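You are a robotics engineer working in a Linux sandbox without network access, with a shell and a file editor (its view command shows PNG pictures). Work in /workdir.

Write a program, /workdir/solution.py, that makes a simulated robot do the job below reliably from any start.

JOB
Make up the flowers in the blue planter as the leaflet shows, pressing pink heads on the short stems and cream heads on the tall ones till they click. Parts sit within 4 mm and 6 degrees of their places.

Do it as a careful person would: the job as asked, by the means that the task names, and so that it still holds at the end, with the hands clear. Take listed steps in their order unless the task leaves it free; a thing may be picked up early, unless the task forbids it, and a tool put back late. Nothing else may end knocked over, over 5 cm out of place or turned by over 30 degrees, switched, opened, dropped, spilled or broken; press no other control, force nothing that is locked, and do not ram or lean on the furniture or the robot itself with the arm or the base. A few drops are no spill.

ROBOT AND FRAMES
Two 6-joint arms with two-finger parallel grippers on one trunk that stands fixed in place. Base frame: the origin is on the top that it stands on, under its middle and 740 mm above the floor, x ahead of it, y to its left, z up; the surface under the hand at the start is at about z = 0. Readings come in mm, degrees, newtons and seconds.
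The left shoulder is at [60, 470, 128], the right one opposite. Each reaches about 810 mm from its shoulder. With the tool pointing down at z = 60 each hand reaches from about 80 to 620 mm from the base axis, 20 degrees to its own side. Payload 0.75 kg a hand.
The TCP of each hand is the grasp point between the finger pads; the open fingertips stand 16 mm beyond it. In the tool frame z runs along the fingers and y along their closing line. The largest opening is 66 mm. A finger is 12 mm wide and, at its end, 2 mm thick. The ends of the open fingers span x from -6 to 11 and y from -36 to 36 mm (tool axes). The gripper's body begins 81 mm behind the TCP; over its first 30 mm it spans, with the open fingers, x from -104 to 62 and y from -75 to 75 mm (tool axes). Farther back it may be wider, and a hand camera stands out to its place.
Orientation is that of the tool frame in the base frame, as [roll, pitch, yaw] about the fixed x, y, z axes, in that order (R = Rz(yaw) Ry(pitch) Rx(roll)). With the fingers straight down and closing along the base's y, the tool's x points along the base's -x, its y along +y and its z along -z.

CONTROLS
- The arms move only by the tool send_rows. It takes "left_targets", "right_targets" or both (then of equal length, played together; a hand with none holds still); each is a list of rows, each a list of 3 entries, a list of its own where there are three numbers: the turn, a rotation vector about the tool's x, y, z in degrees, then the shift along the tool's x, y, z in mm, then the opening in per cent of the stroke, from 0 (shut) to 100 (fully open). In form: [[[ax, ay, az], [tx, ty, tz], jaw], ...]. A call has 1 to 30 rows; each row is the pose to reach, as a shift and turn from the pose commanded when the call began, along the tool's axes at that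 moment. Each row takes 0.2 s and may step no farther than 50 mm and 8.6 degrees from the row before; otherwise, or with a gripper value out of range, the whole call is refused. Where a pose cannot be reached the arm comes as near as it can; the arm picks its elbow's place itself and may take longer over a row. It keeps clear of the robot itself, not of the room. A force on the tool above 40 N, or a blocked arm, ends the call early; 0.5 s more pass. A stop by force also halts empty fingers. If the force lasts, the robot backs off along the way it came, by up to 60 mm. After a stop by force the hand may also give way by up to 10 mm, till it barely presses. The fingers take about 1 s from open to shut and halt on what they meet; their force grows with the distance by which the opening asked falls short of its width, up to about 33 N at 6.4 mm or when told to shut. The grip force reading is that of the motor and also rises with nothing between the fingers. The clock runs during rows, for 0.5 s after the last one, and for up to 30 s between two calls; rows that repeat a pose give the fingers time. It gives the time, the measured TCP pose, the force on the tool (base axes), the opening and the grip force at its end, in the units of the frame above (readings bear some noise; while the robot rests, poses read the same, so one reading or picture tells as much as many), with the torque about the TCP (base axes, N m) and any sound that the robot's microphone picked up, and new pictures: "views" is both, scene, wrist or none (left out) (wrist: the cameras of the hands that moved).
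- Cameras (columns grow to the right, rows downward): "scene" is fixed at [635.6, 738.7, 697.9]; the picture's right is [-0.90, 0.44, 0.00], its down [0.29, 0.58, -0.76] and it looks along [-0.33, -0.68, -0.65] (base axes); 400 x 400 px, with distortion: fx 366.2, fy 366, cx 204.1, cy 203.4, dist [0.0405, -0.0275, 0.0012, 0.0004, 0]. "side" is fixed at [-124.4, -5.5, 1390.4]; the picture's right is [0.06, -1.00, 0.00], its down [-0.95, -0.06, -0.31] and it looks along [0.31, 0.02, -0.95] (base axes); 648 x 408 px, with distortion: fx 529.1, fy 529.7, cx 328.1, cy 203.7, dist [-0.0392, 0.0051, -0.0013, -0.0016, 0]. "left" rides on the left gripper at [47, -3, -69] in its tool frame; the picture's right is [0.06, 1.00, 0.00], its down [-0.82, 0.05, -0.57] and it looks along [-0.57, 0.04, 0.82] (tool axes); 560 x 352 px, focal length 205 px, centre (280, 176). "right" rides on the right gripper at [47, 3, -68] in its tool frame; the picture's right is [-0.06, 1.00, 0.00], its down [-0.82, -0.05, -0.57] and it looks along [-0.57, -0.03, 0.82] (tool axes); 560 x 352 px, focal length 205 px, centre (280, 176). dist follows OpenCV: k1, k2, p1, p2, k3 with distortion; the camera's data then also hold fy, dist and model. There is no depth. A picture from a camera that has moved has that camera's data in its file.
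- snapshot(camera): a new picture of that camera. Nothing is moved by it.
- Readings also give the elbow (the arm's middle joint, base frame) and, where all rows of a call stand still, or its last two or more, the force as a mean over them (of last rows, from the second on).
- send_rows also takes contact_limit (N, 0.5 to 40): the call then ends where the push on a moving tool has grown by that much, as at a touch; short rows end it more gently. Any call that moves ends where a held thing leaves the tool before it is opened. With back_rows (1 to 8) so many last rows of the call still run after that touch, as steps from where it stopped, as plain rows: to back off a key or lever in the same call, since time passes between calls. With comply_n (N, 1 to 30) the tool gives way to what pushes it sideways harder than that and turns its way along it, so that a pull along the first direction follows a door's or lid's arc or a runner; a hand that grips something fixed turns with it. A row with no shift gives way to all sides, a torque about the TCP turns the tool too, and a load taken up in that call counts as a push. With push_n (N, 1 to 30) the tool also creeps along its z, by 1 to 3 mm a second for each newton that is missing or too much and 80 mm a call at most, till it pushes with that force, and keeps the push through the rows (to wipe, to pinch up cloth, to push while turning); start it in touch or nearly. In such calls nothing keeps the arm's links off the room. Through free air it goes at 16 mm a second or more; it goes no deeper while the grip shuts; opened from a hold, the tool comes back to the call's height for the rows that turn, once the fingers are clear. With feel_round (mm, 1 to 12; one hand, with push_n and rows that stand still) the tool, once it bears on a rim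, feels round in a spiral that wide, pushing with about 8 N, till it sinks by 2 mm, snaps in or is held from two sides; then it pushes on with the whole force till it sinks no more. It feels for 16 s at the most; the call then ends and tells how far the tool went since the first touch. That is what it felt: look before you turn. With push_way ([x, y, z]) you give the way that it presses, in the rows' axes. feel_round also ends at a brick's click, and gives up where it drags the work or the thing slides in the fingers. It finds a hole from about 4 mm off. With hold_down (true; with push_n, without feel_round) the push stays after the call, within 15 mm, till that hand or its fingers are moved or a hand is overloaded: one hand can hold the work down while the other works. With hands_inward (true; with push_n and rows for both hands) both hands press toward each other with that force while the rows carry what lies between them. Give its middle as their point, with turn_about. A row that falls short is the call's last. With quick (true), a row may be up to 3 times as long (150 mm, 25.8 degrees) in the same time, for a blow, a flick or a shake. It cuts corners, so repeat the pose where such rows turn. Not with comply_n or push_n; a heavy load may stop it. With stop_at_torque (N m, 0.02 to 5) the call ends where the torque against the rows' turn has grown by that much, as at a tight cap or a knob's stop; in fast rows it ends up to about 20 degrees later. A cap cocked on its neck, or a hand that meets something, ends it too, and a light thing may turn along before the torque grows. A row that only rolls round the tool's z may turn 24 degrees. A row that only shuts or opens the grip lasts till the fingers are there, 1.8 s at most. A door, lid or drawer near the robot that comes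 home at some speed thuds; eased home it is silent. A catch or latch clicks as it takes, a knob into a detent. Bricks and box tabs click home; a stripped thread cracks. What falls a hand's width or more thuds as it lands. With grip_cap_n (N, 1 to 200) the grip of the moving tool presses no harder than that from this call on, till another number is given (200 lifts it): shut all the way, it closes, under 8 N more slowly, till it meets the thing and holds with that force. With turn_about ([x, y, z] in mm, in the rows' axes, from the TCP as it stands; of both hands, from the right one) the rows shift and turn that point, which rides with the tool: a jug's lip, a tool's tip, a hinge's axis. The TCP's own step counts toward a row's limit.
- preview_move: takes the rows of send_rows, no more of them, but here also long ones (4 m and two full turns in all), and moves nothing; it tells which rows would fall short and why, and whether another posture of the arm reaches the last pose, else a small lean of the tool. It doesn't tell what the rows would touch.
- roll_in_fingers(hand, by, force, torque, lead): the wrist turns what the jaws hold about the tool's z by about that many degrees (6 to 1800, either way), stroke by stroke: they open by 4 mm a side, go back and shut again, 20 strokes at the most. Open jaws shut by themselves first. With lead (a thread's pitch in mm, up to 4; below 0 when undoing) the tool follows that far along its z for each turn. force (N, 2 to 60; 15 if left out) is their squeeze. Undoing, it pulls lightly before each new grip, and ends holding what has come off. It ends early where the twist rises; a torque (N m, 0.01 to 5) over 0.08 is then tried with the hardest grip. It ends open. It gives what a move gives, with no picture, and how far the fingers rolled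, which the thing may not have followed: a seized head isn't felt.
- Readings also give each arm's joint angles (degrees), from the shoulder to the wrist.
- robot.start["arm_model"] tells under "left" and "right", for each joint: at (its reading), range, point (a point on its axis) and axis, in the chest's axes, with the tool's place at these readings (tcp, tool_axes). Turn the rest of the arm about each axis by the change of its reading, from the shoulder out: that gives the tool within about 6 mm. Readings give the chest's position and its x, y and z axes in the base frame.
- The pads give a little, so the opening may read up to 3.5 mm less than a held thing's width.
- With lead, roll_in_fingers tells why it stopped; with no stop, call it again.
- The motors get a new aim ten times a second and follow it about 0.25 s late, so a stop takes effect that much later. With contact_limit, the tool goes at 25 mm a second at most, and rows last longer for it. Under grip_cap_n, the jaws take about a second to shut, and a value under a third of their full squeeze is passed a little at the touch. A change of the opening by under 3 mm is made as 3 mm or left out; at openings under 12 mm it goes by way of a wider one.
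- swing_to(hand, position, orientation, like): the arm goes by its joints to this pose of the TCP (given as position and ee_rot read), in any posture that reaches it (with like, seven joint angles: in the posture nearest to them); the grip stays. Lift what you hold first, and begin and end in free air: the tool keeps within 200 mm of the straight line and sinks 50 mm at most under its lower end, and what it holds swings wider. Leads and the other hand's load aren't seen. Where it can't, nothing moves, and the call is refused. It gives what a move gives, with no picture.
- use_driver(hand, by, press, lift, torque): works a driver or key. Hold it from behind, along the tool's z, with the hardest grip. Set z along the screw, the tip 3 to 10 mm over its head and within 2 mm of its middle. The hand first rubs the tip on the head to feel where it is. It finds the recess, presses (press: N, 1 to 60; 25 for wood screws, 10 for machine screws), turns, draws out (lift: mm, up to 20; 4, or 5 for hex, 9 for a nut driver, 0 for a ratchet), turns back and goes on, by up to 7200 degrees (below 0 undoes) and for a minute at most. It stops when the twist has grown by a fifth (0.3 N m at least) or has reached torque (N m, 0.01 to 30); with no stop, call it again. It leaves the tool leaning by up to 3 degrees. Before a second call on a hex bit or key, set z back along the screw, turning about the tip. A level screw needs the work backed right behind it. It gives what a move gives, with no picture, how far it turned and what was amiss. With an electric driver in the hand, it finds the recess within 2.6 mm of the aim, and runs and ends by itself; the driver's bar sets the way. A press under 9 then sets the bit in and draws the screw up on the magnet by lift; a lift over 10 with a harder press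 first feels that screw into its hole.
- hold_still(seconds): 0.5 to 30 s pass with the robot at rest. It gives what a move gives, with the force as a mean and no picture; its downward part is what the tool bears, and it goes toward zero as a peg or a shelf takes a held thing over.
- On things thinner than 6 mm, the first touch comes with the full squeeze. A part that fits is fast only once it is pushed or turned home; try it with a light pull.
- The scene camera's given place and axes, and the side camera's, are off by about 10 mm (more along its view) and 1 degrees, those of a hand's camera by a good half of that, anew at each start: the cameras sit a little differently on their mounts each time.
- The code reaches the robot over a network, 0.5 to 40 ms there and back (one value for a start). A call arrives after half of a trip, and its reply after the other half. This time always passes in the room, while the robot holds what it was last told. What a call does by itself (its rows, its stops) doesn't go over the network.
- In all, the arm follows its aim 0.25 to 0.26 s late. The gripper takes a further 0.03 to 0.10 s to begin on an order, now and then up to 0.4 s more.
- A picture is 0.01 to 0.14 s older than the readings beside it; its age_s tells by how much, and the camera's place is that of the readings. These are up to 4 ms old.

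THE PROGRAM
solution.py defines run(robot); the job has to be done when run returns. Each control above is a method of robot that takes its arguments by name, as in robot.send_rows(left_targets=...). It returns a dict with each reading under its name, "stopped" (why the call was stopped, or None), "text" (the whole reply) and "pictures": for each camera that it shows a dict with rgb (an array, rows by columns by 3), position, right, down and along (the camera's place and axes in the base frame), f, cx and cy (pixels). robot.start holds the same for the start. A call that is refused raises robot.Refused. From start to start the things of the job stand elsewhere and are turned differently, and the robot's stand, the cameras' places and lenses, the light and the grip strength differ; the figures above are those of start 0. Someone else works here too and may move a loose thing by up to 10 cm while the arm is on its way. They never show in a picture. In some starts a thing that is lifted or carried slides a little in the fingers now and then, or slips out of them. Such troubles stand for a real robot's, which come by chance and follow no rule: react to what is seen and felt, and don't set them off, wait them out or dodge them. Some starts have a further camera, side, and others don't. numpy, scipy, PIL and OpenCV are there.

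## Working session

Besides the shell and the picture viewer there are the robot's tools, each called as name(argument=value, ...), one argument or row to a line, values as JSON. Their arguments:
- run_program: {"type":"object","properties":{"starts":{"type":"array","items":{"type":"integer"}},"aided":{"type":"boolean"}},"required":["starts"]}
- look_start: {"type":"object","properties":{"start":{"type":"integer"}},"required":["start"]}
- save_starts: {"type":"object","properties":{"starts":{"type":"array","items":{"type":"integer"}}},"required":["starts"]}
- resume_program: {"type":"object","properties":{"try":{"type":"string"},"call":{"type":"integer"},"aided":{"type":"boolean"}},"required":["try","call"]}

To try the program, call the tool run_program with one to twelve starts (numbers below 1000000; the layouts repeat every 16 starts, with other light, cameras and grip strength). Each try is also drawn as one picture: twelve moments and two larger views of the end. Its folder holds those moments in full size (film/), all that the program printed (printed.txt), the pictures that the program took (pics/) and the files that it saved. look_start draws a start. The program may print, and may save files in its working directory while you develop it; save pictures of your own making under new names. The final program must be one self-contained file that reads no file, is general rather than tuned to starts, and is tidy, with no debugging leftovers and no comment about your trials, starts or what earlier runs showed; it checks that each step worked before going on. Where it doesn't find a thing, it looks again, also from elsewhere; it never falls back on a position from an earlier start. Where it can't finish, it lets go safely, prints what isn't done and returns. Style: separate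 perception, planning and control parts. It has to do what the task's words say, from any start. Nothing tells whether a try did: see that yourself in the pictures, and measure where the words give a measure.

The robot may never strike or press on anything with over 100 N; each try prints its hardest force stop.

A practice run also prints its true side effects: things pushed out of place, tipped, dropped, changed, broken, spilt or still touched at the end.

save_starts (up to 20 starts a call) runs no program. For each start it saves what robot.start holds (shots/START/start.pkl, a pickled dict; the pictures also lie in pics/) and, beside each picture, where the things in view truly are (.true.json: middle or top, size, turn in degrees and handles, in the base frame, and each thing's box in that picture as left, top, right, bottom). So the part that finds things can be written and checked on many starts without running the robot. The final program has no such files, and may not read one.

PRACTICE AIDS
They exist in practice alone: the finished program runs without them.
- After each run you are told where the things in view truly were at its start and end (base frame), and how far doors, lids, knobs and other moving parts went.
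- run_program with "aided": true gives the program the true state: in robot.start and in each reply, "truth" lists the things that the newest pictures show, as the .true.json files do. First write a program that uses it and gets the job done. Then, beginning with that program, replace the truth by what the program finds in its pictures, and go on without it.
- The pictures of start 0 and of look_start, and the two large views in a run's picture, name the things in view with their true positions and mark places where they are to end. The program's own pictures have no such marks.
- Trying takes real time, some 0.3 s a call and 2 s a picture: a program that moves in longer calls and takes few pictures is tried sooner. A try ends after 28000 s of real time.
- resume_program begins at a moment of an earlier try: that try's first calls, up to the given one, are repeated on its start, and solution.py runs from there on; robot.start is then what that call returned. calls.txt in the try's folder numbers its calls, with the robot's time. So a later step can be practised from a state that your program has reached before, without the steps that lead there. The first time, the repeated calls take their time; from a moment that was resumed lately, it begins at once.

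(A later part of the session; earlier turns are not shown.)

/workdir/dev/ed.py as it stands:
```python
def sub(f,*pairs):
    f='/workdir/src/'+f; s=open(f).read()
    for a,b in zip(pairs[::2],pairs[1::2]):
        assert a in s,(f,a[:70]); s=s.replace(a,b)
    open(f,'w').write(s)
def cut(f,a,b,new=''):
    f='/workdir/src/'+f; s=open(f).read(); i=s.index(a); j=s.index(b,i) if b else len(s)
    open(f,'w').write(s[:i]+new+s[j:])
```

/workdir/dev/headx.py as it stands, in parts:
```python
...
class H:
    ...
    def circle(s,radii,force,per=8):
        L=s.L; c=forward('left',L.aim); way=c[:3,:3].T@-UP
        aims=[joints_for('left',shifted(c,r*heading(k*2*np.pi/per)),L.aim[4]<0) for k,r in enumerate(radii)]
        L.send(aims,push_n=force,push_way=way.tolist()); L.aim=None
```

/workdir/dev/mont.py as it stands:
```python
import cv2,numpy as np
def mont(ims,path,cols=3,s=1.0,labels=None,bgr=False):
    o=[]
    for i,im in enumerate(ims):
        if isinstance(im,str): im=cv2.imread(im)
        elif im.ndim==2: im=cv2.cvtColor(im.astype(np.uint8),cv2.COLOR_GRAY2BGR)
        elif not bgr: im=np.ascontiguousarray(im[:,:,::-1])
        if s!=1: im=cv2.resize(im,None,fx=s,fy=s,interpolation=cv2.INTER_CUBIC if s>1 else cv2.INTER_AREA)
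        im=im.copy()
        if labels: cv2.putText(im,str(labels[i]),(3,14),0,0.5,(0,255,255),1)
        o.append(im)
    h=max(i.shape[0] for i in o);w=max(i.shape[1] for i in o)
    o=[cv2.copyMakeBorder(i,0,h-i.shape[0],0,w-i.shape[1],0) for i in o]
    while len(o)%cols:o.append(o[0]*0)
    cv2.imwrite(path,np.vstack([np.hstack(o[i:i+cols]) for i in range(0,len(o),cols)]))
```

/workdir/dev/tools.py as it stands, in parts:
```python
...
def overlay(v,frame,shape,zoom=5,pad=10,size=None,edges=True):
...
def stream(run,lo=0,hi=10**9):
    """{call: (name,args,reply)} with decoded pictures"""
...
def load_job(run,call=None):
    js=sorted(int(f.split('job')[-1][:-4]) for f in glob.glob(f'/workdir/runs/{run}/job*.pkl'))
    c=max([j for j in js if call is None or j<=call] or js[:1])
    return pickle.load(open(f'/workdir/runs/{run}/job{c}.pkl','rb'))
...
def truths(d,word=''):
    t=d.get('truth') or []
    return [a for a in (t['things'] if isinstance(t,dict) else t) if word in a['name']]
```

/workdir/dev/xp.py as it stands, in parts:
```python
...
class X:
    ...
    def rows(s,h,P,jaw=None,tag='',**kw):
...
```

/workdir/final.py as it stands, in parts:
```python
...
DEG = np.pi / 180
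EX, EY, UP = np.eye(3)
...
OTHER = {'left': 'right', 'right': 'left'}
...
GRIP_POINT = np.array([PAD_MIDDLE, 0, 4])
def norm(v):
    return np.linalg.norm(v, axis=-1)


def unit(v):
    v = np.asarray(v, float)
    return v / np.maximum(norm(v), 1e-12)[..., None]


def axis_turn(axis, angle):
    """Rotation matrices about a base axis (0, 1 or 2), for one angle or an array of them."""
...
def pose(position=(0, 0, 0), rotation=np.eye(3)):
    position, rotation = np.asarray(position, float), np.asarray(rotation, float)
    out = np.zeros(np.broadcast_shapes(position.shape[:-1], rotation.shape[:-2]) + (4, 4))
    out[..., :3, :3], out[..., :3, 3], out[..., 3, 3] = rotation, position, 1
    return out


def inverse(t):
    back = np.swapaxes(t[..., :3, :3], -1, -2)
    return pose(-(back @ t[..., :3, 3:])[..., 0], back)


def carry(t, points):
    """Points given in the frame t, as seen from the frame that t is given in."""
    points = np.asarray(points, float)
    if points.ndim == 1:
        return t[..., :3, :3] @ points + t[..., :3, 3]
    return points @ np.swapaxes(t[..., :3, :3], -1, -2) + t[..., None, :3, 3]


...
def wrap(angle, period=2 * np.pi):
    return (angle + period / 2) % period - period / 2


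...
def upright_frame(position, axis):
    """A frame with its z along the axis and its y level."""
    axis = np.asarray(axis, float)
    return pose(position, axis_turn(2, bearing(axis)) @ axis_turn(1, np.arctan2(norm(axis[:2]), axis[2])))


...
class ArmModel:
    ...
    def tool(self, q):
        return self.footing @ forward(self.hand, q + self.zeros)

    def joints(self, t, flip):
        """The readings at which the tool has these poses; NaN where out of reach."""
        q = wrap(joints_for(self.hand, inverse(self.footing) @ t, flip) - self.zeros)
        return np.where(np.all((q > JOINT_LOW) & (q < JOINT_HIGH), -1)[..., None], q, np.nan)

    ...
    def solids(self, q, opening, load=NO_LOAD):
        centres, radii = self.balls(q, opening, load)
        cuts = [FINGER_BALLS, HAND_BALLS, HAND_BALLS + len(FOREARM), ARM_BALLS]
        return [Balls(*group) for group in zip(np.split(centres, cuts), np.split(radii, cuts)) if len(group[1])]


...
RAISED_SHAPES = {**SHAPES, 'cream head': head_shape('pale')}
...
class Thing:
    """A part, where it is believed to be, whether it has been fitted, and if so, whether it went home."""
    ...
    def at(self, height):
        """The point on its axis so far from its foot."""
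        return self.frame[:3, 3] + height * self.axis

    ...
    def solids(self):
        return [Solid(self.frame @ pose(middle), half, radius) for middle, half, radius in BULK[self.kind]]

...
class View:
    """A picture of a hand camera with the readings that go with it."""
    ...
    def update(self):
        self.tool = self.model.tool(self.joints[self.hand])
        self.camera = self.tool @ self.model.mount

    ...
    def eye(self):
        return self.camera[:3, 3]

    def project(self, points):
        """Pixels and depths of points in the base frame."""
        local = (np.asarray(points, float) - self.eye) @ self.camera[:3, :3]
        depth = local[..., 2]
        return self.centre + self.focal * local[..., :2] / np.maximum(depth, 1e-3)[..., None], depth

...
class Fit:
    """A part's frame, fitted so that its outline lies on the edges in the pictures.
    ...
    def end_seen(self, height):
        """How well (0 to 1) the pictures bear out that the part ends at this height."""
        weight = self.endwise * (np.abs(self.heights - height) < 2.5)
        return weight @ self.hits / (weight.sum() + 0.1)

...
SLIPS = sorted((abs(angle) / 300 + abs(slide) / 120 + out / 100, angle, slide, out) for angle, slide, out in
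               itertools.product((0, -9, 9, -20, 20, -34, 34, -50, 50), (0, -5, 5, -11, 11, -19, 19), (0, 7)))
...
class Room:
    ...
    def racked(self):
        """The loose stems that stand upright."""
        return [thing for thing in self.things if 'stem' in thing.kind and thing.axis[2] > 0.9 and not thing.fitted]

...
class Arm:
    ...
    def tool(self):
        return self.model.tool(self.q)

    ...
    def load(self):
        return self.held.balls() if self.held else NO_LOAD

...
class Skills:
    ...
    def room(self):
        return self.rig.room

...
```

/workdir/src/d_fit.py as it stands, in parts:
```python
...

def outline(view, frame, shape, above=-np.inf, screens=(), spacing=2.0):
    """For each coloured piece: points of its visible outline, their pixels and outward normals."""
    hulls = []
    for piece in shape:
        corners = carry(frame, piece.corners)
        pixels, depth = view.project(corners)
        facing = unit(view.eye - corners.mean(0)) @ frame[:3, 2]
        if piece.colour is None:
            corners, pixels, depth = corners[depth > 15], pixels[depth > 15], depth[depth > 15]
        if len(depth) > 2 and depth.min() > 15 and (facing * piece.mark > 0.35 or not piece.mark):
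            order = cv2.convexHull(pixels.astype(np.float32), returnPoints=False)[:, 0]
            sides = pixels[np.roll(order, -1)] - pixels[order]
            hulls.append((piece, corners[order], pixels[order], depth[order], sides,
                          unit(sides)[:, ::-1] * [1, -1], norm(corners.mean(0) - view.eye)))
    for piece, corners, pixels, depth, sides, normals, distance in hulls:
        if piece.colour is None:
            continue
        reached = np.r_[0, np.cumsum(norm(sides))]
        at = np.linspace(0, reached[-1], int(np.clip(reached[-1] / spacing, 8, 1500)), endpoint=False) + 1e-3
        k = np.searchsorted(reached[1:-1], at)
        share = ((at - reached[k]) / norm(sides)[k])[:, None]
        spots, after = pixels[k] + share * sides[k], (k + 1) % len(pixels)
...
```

```bash
cd /workdir/dev && cat > t70.py <<'EOF'
from tools import *
run,call,hand=sys.argv[1],int(sys.argv[2]),sys.argv[3]
foot,axis=np.array(eval(sys.argv[4])),unit(np.array(eval(sys.argv[5])))
job=load_job(run,call); S=stream(run,call-30,call); rep=dict(job.rig.link.reply)
for c in sorted(S): rep.update(S[c][2])
job.rig.link.reply=rep; rig=job.rig; arm=rig.arms[hand]
view=View(rig.link.models,OTHER[hand],rep); held=Thing('tall stem',upright_frame(foot,axis))
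block=job.done[('block',None)]
near=min([t for t in rig.room.racked()],key=lambda t:norm(t.middle-eval(sys.argv[6]))); rig.room.things.remove(near)
screens=rig.screens([block],[arm])+block.solids(); tool=view.models[hand].tool(view.joints[hand])
print('eye in tool',carry(inverse(tool),view.eye))
ims=[]
for doubt,angle,slide,out in SLIPS[:14]:
    frame=(pose(GRIP_POINT+out*UP,axis_turn(1,angle*DEG))@pose(-GRIP_POINT)@held.frame@pose(slide*UP))
    fit=Fit(RAISED_SHAPES[held.kind],frame,[view],[3,3,3,1.5,4,1],carry(inverse(frame),GRIP_POINT)*UP,np.eye(3),tool,screens=screens).run(5)
    print(round(doubt,2),angle,slide,out,'agree',round(fit.agreement,2),len(fit.hits),'end',round(fit.end_seen(0),2),'moved',fit.moved[:3],fit.moved[3:]/DEG,'foot',fit.frame[:3,3],'tilt',(tool@fit.frame)[:2,2]/DEG)
    if len(ims)<3: ims.append(cv2.resize(overlay(view,tool@fit.frame,fit.shape,size=420),(420,420)))
im=view.rgb.copy()
for h in range(0,181,20): cv2.circle(im,view.project(carry(tool,held.at(h)))[0].astype(int),2,(255,0,0),-1)
ims.append(cv2.resize(im,None,fx=1.5,fy=1.5))
mont(ims,'/workdir/v/a.png',2,1)
EOF
python t70.py 041_start5022 901 right "[126.8,0,104.2]" "[-.77,0,-.63]" "[412,-297,95]"
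```

```text
eye in tool [-27.2   15.59 132.14]
0.0 0 0 0 agree 0.0 0 end 0.0 moved [0. 0. 0.] [0. 0. 0.] foot [126.8   0.  104.2] tilt [ 0.   -0.09]
0.03 -9 0 0 agree 0.0 0 end 0.0 moved [0. 0. 0.] [0. 0. 0.] foot [109.6    0.   122.33] tilt [-5.43 -7.22]
0.03 9 0 0 agree 0.0 0 end 0.0 moved [0. 0. 0.] [0. 0. 0.] foot [140.95   0.    83.6 ] tilt [5.44 7.04]
0.04 0 -5 0 agree 0.0 0 end 0.0 moved [0. 0. 0.] [0. 0. 0.] foot [130.67  -0.   107.37] tilt [ 0.   -0.09]
0.04 0 5 0 agree 0.0 0 end 0.0 moved [0. 0. 0.] [0. 0. 0.] foot [122.93   0.   101.03] tilt [ 0.   -0.09]
0.07 -20 0 0 agree 0.0 0 end 0.0 moved [0. 0. 0.] [0. 0. 0.] foot [ 85.06   0.   140.5 ] tilt [-11.88 -15.67]
0.07 20 0 0 agree 0.0 0 end 0.0 moved [0. 0. 0.] [0. 0. 0.] foot [153.6    0.    55.82] tilt [11.88 15.5 ]
0.07 0 0 7 agree 0.0 0 end 0.0 moved [0. 0. 0.] [0. 0. 0.] foot [126.8   0.  111.2] tilt [ 0.   -0.09]
0.07 -9 -5 0 agree 0.0 0 end 0.0 moved [0. 0. 0.] [0. 0. 0.] foot [112.93  -0.   126.07] tilt [-5.43 -7.22]
0.07 -9 5 0 agree 0.0 0 end 0.0 moved [0. 0. 0.] [0. 0. 0.] foot [106.27   0.   118.6 ] tilt [-5.43 -7.22]
0.07 9 -5 0 agree 0.0 0 end 0.0 moved [0. 0. 0.] [0. 0. 0.] foot [145.27  -0.    86.12] tilt [5.44 7.04]
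0.07 9 5 0 agree 0.0 0 end 0.0 moved [0. 0. 0.] [0. 0. 0.] foot [136.63   0.    81.08] tilt [5.44 7.04]
0.09 0 -11 0 agree 0.0 0 end 0.0 moved [0. 0. 0.] [0. 0. 0.] foot [135.31  -0.   111.17] tilt [ 0.   -0.09]
0.09 0 11 0 agree 0.0 0 end 0.0 moved [0. 0. 0.] [0. 0. 0.] foot [118.29   0.    97.23] tilt [ 0.   -0.09]
```

View /workdir/v/a.png

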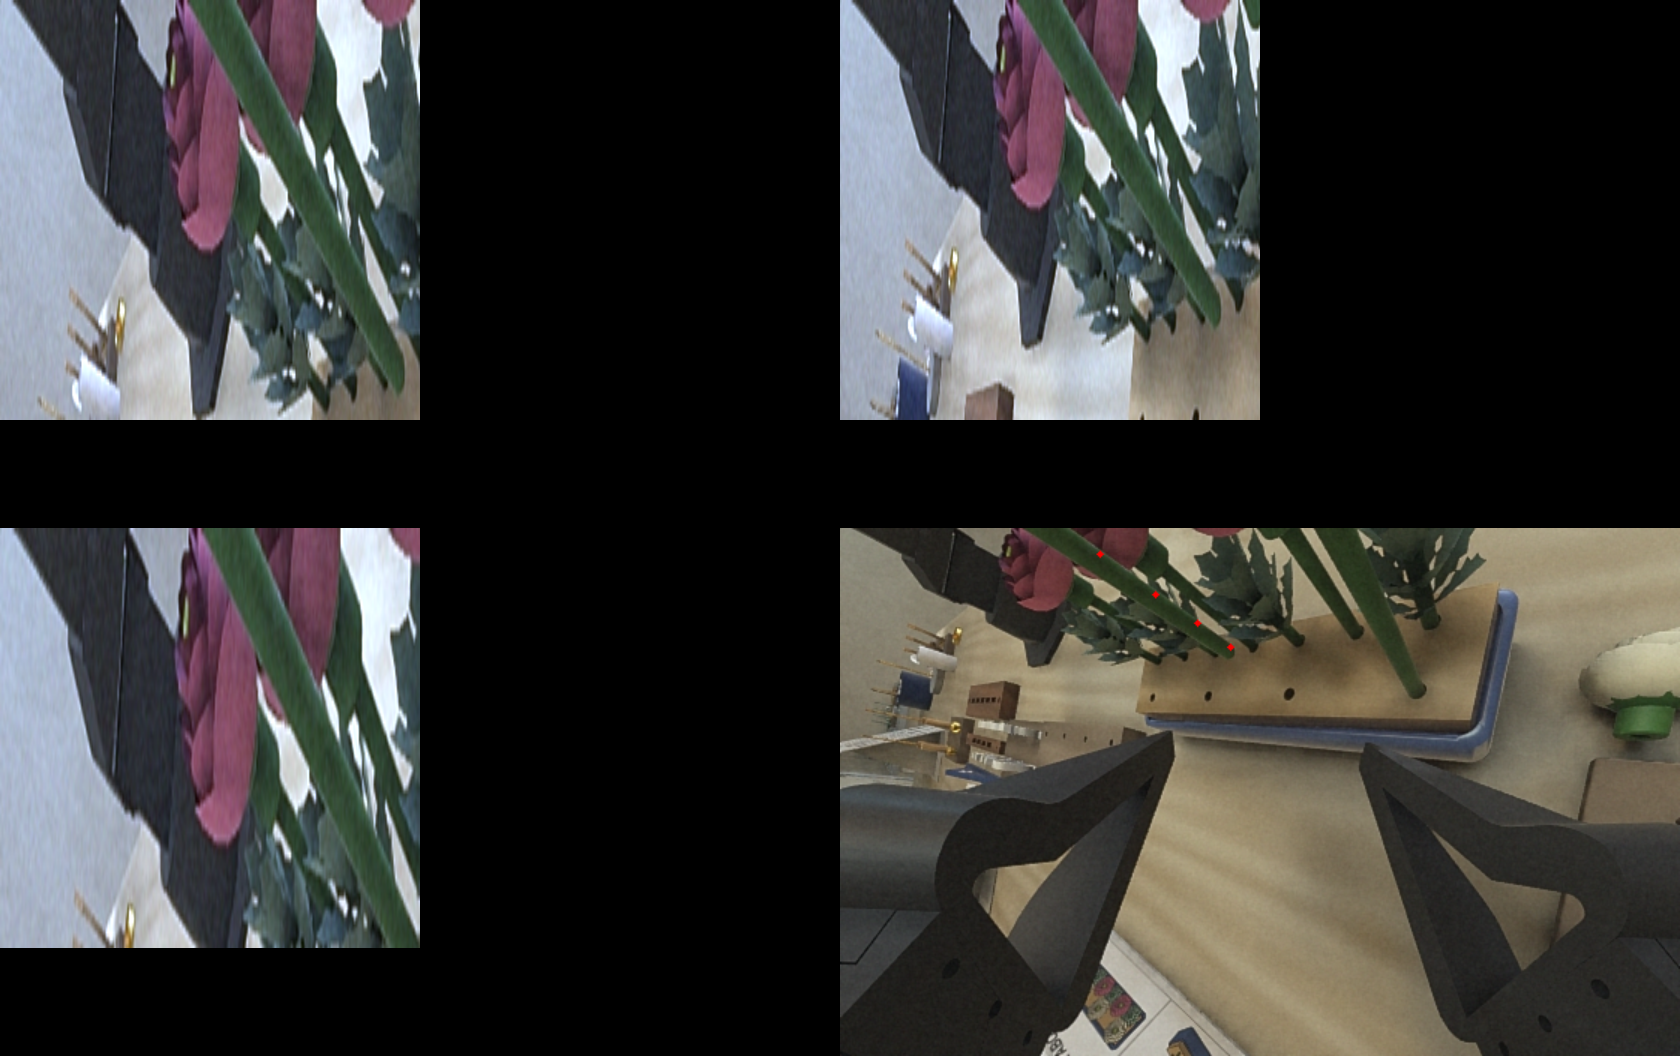

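```bash
cd /workdir/dev && grep -n "def project" -A10 ../src/*.py | head -30 && python - <<'EOF'
from ed import *
sub('d_fit.py',
'''def outline(view, frame''','''def cut_off_behind(view, corners):
    """The corners of that part of a convex piece which lies well in front of a camera."""
    depth = view.project(corners)[1] - 15
    ahead = depth > 0
    share = depth[ahead, None] / (depth[ahead, None] - depth[~ahead])
    cuts = corners[ahead, None] + share[..., None] * (corners[~ahead] - corners[ahead, None])
    return np.vstack([corners[ahead], cuts.reshape(-1, 3)])


def outline(view, frame''',
'''        corners = carry(frame, piece.corners)
        pixels, depth = view.project(corners)
        facing = unit(view.eye - corners.mean(0)) @ frame[:3, 2]
        if piece.colour is None:
            corners, pixels, depth = corners[depth > 15], pixels[depth > 15], depth[depth > 15]
        if len(depth) > 2 and depth.min() > 15 and (facing * piece.mark > 0.35 or not piece.mark):
''','''        corners = carry(frame, piece.corners)
        to_eye = view.eye - corners.mean(0)
        corners = cut_off_behind(view, corners)
        if len(corners) > 2 and (unit(to_eye) @ frame[:3, 2] * piece.mark > 0.35 or not piece.mark):
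            pixels, depth = view.project(corners)
''',
'''unit(sides)[:, ::-1] * [1, -1], norm(corners.mean(0) - view.eye)))''','''unit(sides)[:, ::-1] * [1, -1], norm(to_eye)))''')
EOF
python t70.py 041_start5022 901 right "[126.8,0,104.2]" "[-.77,0,-.63]" "[412,-297,95]"; python t70.py 041_start5022 1002 right "[-139.9,0,71.4]" "[.9,0,-.43]" "[412,-232,95]" | head -4
```

```text
../src/c_calib.py:30:    def project(self, points):
../src/c_calib.py-31-        """Pixels and depths of points in the base frame."""
../src/c_calib.py-32-        local = (np.asarray(points, float) - self.eye) @ self.camera[:3, :3]
../src/c_calib.py-33-        depth = local[..., 2]
../src/c_calib.py-34-        return self.centre + self.focal * local[..., :2] / np.maximum(depth, 1e-3)[..., None], depth
../src/c_calib.py-35-
../src/c_calib.py-36-    def local_rays(self, pixels):
../src/c_calib.py-37-        flat = (np.asarray(pixels, float) - self.centre) / self.focal
../src/c_calib.py-38-        return np.concatenate([flat, np.ones_like(flat[..., :1])], -1)
../src/c_calib.py-39-
../src/c_calib.py-40-    def rays(self, pixels):
eye in tool [-27.2   15.59 132.14]
0.0 0 0 0 agree 0.91 126 end 0.95 moved [-0.54 -2.66  0.97] [-0.26 -0.12  0.15] foot [126.05  -1.89 105.43] tilt [ 0.15 -0.35]
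0.03 -9 0 0 agree 0.74 137 end 0.0 moved [ 0.12 -2.12 -0.07] [-0.82  2.41  0.35] foot [114.62   0.2  117.68] tilt [-3.32 -5.82]
0.03 9 0 0 agree 0.56 103 end 0.32 moved [-1.   -3.35 -0.06] [ 0.61  0.09 -0.47] foot [140.06  -5.34  83.32] tilt [4.92 7.54]
0.04 0 -5 0 agree 0.93 126 end 0.94 moved [-0.76 -2.95  0.44] [-0.14  1.56  0.08] foot [132.7   -2.53 104.3 ] tilt [1.07 1.07]
0.04 0 5 0 agree 0.88 124 end 0.24 moved [-0.26 -2.4   1.2 ] [-0.32 -1.49  0.19] foot [120.09  -1.46 105.3 ] tilt [-0.62 -1.48]
0.07 -20 0 0 agree 0.49 153 end 0.0 moved [ 1.24 -1.01 -0.85] [-1.35  4.15  0.41] foot [ 95.99   2.78 133.35] tilt [ -8.39 -13.35]
0.07 20 0 0 agree 0.44 10 end 0.0 moved [ 0.02  0.58 -0.08] [-0.09  0.29  0.12] foot [153.89   0.99  54.97] tilt [12.17 15.63]
0.07 0 0 7 agree 0.92 131 end 0.95 moved [-0.75 -2.03 -0.13] [ 0.11  2.88 -0.07] foot [131.1   -2.38 104.56] tilt [1.65 2.28]
0.07 -9 -5 0 agree 0.73 141 end 0.0 moved [ 0.08 -2.16 -0.03] [-0.83  2.5   0.35] foot [118.24   0.28 121.13] tilt [-3.25 -5.76]
0.07 -9 5 0 agree 0.77 133 end 0.0 moved [ 0.08 -2.12 -0.04] [-0.82  2.49  0.35] foot [111.25   0.13 113.99] tilt [-3.27 -5.76]
0.07 9 -5 0 agree 0.52 105 end 0.06 moved [-1.02 -3.16 -0.09] [ 0.71  0.36 -0.55] foot [144.75  -5.55  85.13] tilt [4.99 7.83]
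0.07 9 5 0 agree 0.8 102 end 0.06 moved [-0.71 -3.61  0.6 ] [ 0.33 -1.44 -0.24] foot [133.92  -4.62  85.  ] tilt [4.27 6.14]
0.09 0 -11 0 agree 0.82 134 end 0.0 moved [-0.66 -2.75  0.83] [-0.22  0.44  0.13] foot [135.49  -2.03 110.97] tilt [0.46 0.12]
0.09 0 11 0 agree 0.88 117 end 0.12 moved [-0.38 -2.65  0.99] [-0.31 -0.51  0.18] foot [117.06  -1.79  99.24] tilt [-0.04 -0.7 ]
eye in tool [ -5.39 -56.54 120.29]
0.0 0 0 0 agree 0.91 124 end 0.95 moved [0.29 2.07 2.5 ] [ 0.42 -1.17  0.42] foot [-140.97    0.52   70.97] tilt [1.3  0.03]
0.03 -9 0 0 agree 0.34 63 end 0.0 moved [-0.04  0.04 -0.12] [-0.14  1.01 -0.2 ] foot [-147.91    0.69   50.75] tilt [6.72 4.2 ]
0.03 9 0 0 agree 0.13 163 end 0.0 moved [1.2  3.41 1.88] [ 0.21 -2.25  0.14] foot [-129.82    2.77   89.63] tilt [-5.65 -3.75]
```

```bash
cd /workdir/dev && cat > t71.py <<'EOF'
"""when the planter moves"""
from tools import *
for f in sorted(glob.glob('/workdir/runs/0[34]*/out.txt')):
    run=f.split('/')[-2]; L=open(f).read().split('\n')
    steps=[(int(l.split()[0]),' '.join(l.split()[2:5]).split(' t=')[0]) for l in L if ' STEP ' in l]
    last=None; out=[]; first=None
    with open(f'/workdir/runs/{run}/log.pkl','rb') as g:
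        while True:
            try: c,n,k,d=pickle.load(g)
            except Exception: break
            T=truths(d,'planter')
            if not T: continue
            p=np.array([*T[0]['centre'][:2],T[0]['yaw']*2.3])
            if first is None: first=p
            if last is not None and norm(p-last[1])>2.9: out.append(f"{last[0]}-{c} {([s for a,s in steps if a<=last[0]] or ['?'])[-1]} {(p-last[1]).round().astype(int).tolist()}")
            last=(c,p)
    if first is not None: print(run,'total',norm((last[1]-first)[:2]).round(),'|',' ; '.join(out),flush=True)
EOF
time python t71.py | cut -c1-220
```

```text
030_start17 total 4.0 | 180-181 block None [-1, -3, 2]
030_start19 total 0.0 | 
030_start20 total 9.0 | 118-119 block None [-2, 3, 0]
030_start22 total 0.0 | 
030_start23 total 6.0 | 110-111 block None [-5, 3, -2]
030_start28 total 1.0 | 
031_start19 total 9.0 | 157-158 block None [1, 2, -2]
031_start20 total 2.0 | 111-112 block None [1, 2, 2]
031_start21 total 2.0 | 
031_start29 total 0.0 | 
031_start30 total 10.0 | 130-131 block None [1, -4, 0]
031_start31 total 4.0 | 128-129 block None [-1, -6, 2]
032_start17 total 11.0 | 126-127 block None [-1, -3, 0]
032_start24 total 0.0 | 
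032_start25 total 11.0 | 129-130 block None [0, -3, 0]
032_start26 total 1.0 | 
032_start27 total 0.0 | 
032_start28 total 2.0 | 
034_start32 total 99.0 | 157-158 block None [0, -3, 0] ; 159-160 block None [-1, -3, 0] ; 1961-1962 cream head 10 [89, 6, 87] ; 1978-1979 cream head 10 [3, 2, 0] ; 1981-1982 cream head 10 [-3, -2, 0] ; 2002-2003 cream he
034_start34 total 4.0 | 415-416 short stem 1 [1, -4, 0]
034_start39 total 1.0 | 
034_start40 total 3.0 | 
034_start43 total 0.0 | 
034_start45 total 0.0 | 
035_start32 total 1.0 | 
035_start34 total 0.0 | 
035_start39 total 12.0 | 191-192 block None [0, -3, 0] ; 193-194 block None [0, -3, 0]
035_start40 total 2.0 | 
035_start45 total 1.0 | 
035_start61 total 2.0 | 
039_start5009 total 10.0 | 126-127 block None [1, -2, -2] ; 127-128 block None [-1, -3, 0] ; 128-129 block None [0, -4, 0]
039_start5014 total 6.0 | 122-123 block None [1, 4, -2] ; 123-124 block None [0, 3, 0] ; 136-137 block None [1, -3, 0] ; 139-140 block None [0, -3, 0] ; 140-141 block None [-1, -3, 0]
039_start5019 total 1.0 | 
039_start5020 total 0.0 | 
039_start5023 total 6.0 | 1174-1175 tall stem 8 [-21, -6, 0] ; 1176-1177 tall stem 8 [22, 6, 0] ; 1871-1872 cream head 9 [-7, -2, 0] ; 1874-1875 cream head 10 [7, 2, 0]
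039_start70005 total 7.0 | 
040_start5009 total 0.0 | 
040_start5020 total 1.0 | 
040_start5023 total 11.0 | 115-116 block None [-1, -5, 0] ; 128-129 block None [1, 3, 0] ; 130-131 block None [-1, 2, -2] ; 131-132 block None [0, 4, 0] ; 134-135 block None [0, 4, 0]
040_start70005 total 9.0 | 119-120 block None [1, 8, 2]
041_start5011 total 9.0 | 173-174 block None [0, -3, 0]
041_start5012 total 5.0 | 122-123 block None [0, 5, -2]
041_start5020 total 0.0 | 
041_start5021 total 5.0 | 118-119 block None [2, 4, -2]
041_start5022 total 0.0 | 
041_start5023 total 1.0 | 
real	0m8.487s
user	0m5.194s
sys	0m2.346s
```

```bash
cd /workdir && ls runs/034_start32/film | head -20; python -c "
from PIL import Image
im=Image.open('runs/034_start32/film.png'); print(im.size)"
```

```text
00_0s.png
01_80s.png
02_194s.png
03_306s.png
04_600s.png
05_948s.png
06_1298s.png
07_1779s.png
08_2428s.png
09_2844s.png
10_3319s.png
11_3510s.png
(1280, 1000)
```

View /workdir/runs/034_start32/film.png

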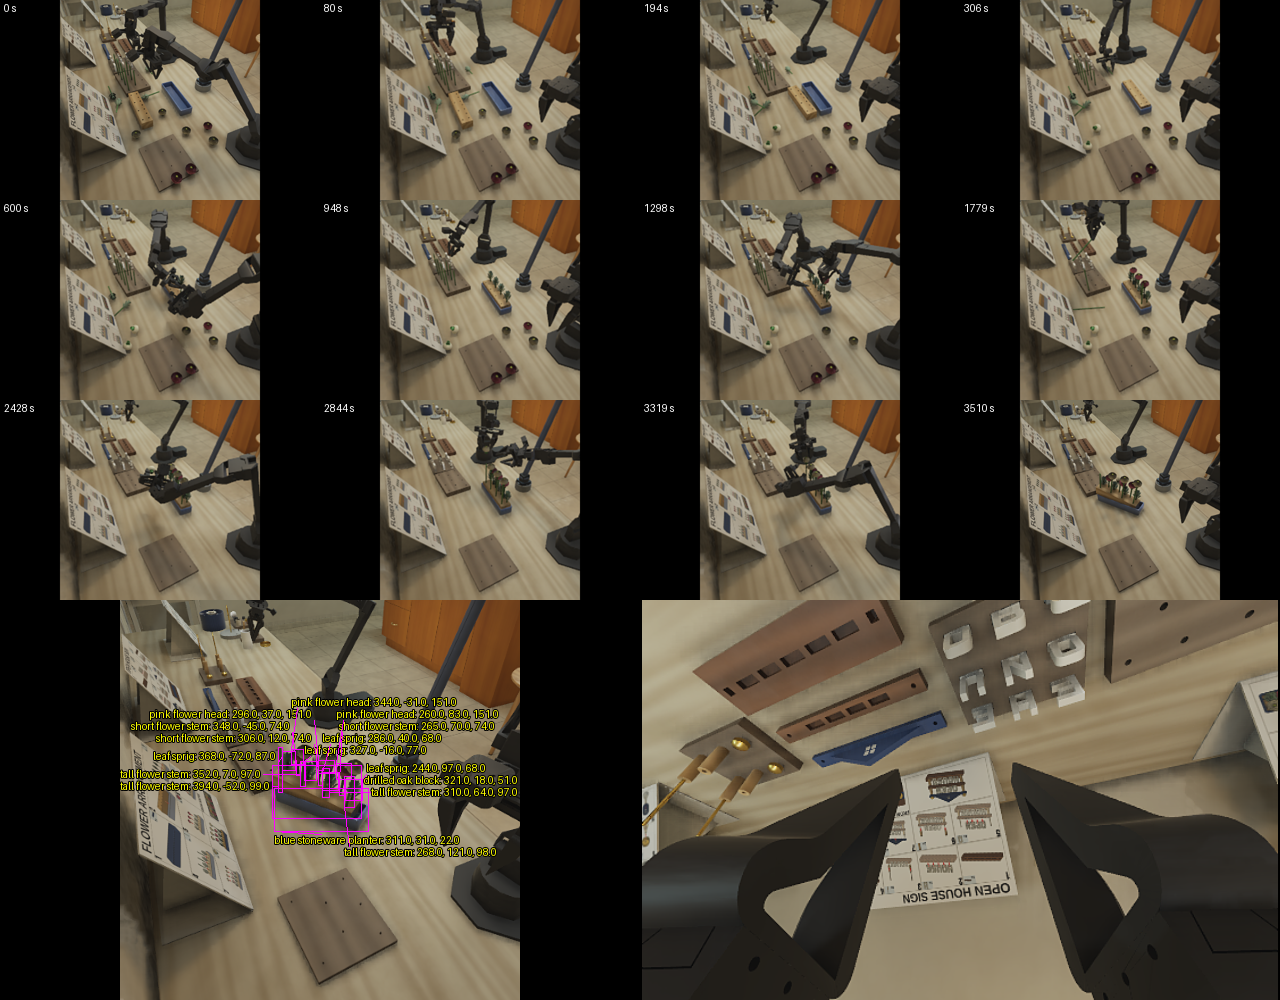

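```bash
cd /workdir/dev; cat > t72.py <<'EOF'
"""the block on its way into the planter: true offsets, in the planter's frame"""
from tools import *
import re
verbose='-v' in sys.argv
for f in sorted(glob.glob('/workdir/runs/0[34]*/out.txt')):
    run=f.split('/')[-2]
    if len(sys.argv)>1+verbose and run not in sys.argv: continue
    L=open(f).read().split('\n'); 
    try: end=next(int(l.split()[0]) for l in L if ' STEP sprig' in l); a=max(int(l.split()[0]) for l in L if ' HOLD block' in l)
    except Exception: continue
    S=stream(run,a,end); rows=[]; p0=None
    for c in sorted(S):
        P,B=truths(S[c][2],'planter'),truths(S[c][2],'block')
        if P and B:
            F=pose(P[0]['centre'],axis_turn(2,P[0]['yaw']*DEG)); p=carry(inverse(F),np.array(B[0]['centre'],float)); p0=F if p0 is None else p0
            rows.append((c,S[c][0],p,np.degrees(wrap((B[0]['yaw']-P[0]['yaw'])*DEG,np.pi)),B[0]['tilt'],carry(inverse(p0),F[:3,3])[:2]))
    if not rows: continue
    if verbose:
        R={r[0]:r for r in rows}; print('==',run)
        for c in range(a,end):
            if c in R and R[c][2][2]<100: print(c,R[c][1][:4],R[c][2].round(1),'yaw',round(R[c][3]),'tilt',R[c][4],'planter',R[c][5].round(1),' || '.join(l[len(str(c)):].strip()[:90] for l in L if l.startswith(f'{c} ') and 'move' not in l and ' off' not in l))
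    else:
        r=[r for r in rows if r[2][2]<52]
        if r: print(run,r[0][0],r[0][2].round(1),'yaw',round(r[0][3]),'tilt',r[0][4],'nudge',rows[-1][5].round(1),'feel'*any('feeling' in l and a<int(l.split()[0])<end for l in L))
EOF
python t72.py
```

```text
030_start17 168 [-4.7 -2.  49. ] yaw 1 tilt 2 nudge [ 3.1 -0.4] feel
030_start19 119 [-108.3  210.2   51. ] yaw 23 tilt 1 nudge [0. 0.] 
030_start20 201 [-2.  1. 51.] yaw -1 tilt 1 nudge [0. 0.] 
030_start22 100 [ 2.7  2.4 51. ] yaw 0 tilt 2 nudge [0. 0.] 
030_start23 90 [ 42.2 143.4  50. ] yaw -13 tilt 1 nudge [-3.5 -4.7] feel
030_start28 128 [ 1.  0. 50.] yaw -1 tilt 0 nudge [-1.  0.] 
031_start19 120 [-107.7  208.3   46. ] yaw 23 tilt 1 nudge [-8.5 -2.9] 
031_start20 102 [-2.  1. 50.] yaw 1 tilt 2 nudge [-2.  1.] feel
031_start21 105 [ 0.9 -1.1 51. ] yaw 1 tilt 1 nudge [0. 0.] 
031_start29 90 [-257.2   32.2   51. ] yaw -87 tilt 2 nudge [0. 0.] 
031_start30 106 [-1.  2. 50.] yaw -1 tilt 2 nudge [10.  3.] feel
031_start31 100 [-1.7  1.5 50. ] yaw 0 tilt 1 nudge [-5.5  2.5] feel
032_start17 101 [-3.7 -1.7 49. ] yaw -1 tilt 1 nudge [10.4  4.1] feel
032_start24 94 [  -5.6 -262.    51. ] yaw 6 tilt 1 nudge [0. 0.] 
032_start25 104 [-1. -0. 50.] yaw 0 tilt 2 nudge [11.   2.2] feel
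032_start26 100 [ 1.4 -1.8 51. ] yaw 0 tilt 2 nudge [-0.8 -1.2] feel
032_start27 101 [-0.1  1.  49. ] yaw 0 tilt 1 nudge [0. 0.] 
032_start28 123 [  2. 149.  51.] yaw 0 tilt 2 nudge [1. 0.] feel
034_start32 140 [-1.1  2.  48. ] yaw 1 tilt 2 nudge [ 6.  -0.8] 
034_start34 129 [ 1.  -0.1 51. ] yaw 0 tilt 1 nudge [-0.1 -2. ] feel
034_start39 92 [ 10.  125.6   7. ] yaw -4 tilt 90 nudge [-0.1 -1. ] 
034_start40 143 [ 2.9  1.3 51. ] yaw 0 tilt 1 nudge [2.  0.2] 
034_start43 123 [ -59.1 -222.4   51. ] yaw 36 tilt 1 nudge [0. 0.] 
034_start45 93 [ -7.7 -15.4  46. ] yaw 10 tilt 5 nudge [0. 0.] 
035_start32 128 [10.3 97.2 50. ] yaw 0 tilt 1 nudge [-0.  1.] 
035_start34 90 [ 36.5 180.3  50. ] yaw -12 tilt 1 nudge [0. 0.] 
035_start39 163 [-1.1 -0.9 50. ] yaw -1 tilt 2 nudge [12.3  2.9] feel
035_start40 139 [-1.9 -1.2 50. ] yaw 0 tilt 1 nudge [2.  0.2] 
035_start45 138 [-0.5 -3.1 50. ] yaw 1 tilt 3 nudge [ 0.2 -1. ] feel
035_start61 107 [ 0.2 -1.  49. ] yaw 0 tilt 3 nudge [0. 0.] 
039_start5009 102 [-2.8 -1.6 51. ] yaw -1 tilt 2 nudge [10.   0.9] feel
039_start5014 101 [ 2.1 -0.7 50. ] yaw -1 tilt 1 nudge [-5.8 -1.7] feel
039_start5019 101 [-0.1  1.  51. ] yaw 0 tilt 1 nudge [0. 0.] 
039_start5020 119 [  3. 149.  51.] yaw 0 tilt 1 nudge [0. 0.] 
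039_start5023 91 [ 135.4 -197.8   46. ] yaw -18 tilt 1 nudge [0. 0.] feel
039_start70005 91 [ 258.3 -144.6   51. ] yaw -70 tilt 1 nudge [-7.2 -1.1] feel
040_start5009 103 [-2.6 -2.5 51. ] yaw 0 tilt 3 nudge [0. 0.] 
040_start5020 130 [ 0.  0. 51.] yaw 0 tilt 1 nudge [0. 0.] 
040_start5023 91 [ 134.2 -198.5   50. ] yaw -19 tilt 1 nudge [12.1 -1.2] feel
040_start70005 110 [ 2.  -0.2 51. ] yaw 1 tilt 1 nudge [2.  7.8] feel
041_start5011 117 [-108.6  208.    47. ] yaw 23 tilt 1 nudge [9.2 1. ] feel
041_start5012 112 [ 0.  0. 50.] yaw 0 tilt 1 nudge [-5.  0.] feel
041_start5020 126 [ 1.  2. 51.] yaw 0 tilt 0 nudge [0. 0.] 
041_start5021 107 [ 0.2 -1.  50. ] yaw 0 tilt 1 nudge [-1.3 -4.3] feel
041_start5022 98 [-1.  1. 50.] yaw 0 tilt 1 nudge [0. 0.] 
041_start5023 102 [-2.6  1.7 49. ] yaw 1 tilt 1 nudge [-1.   0.3] feel
```

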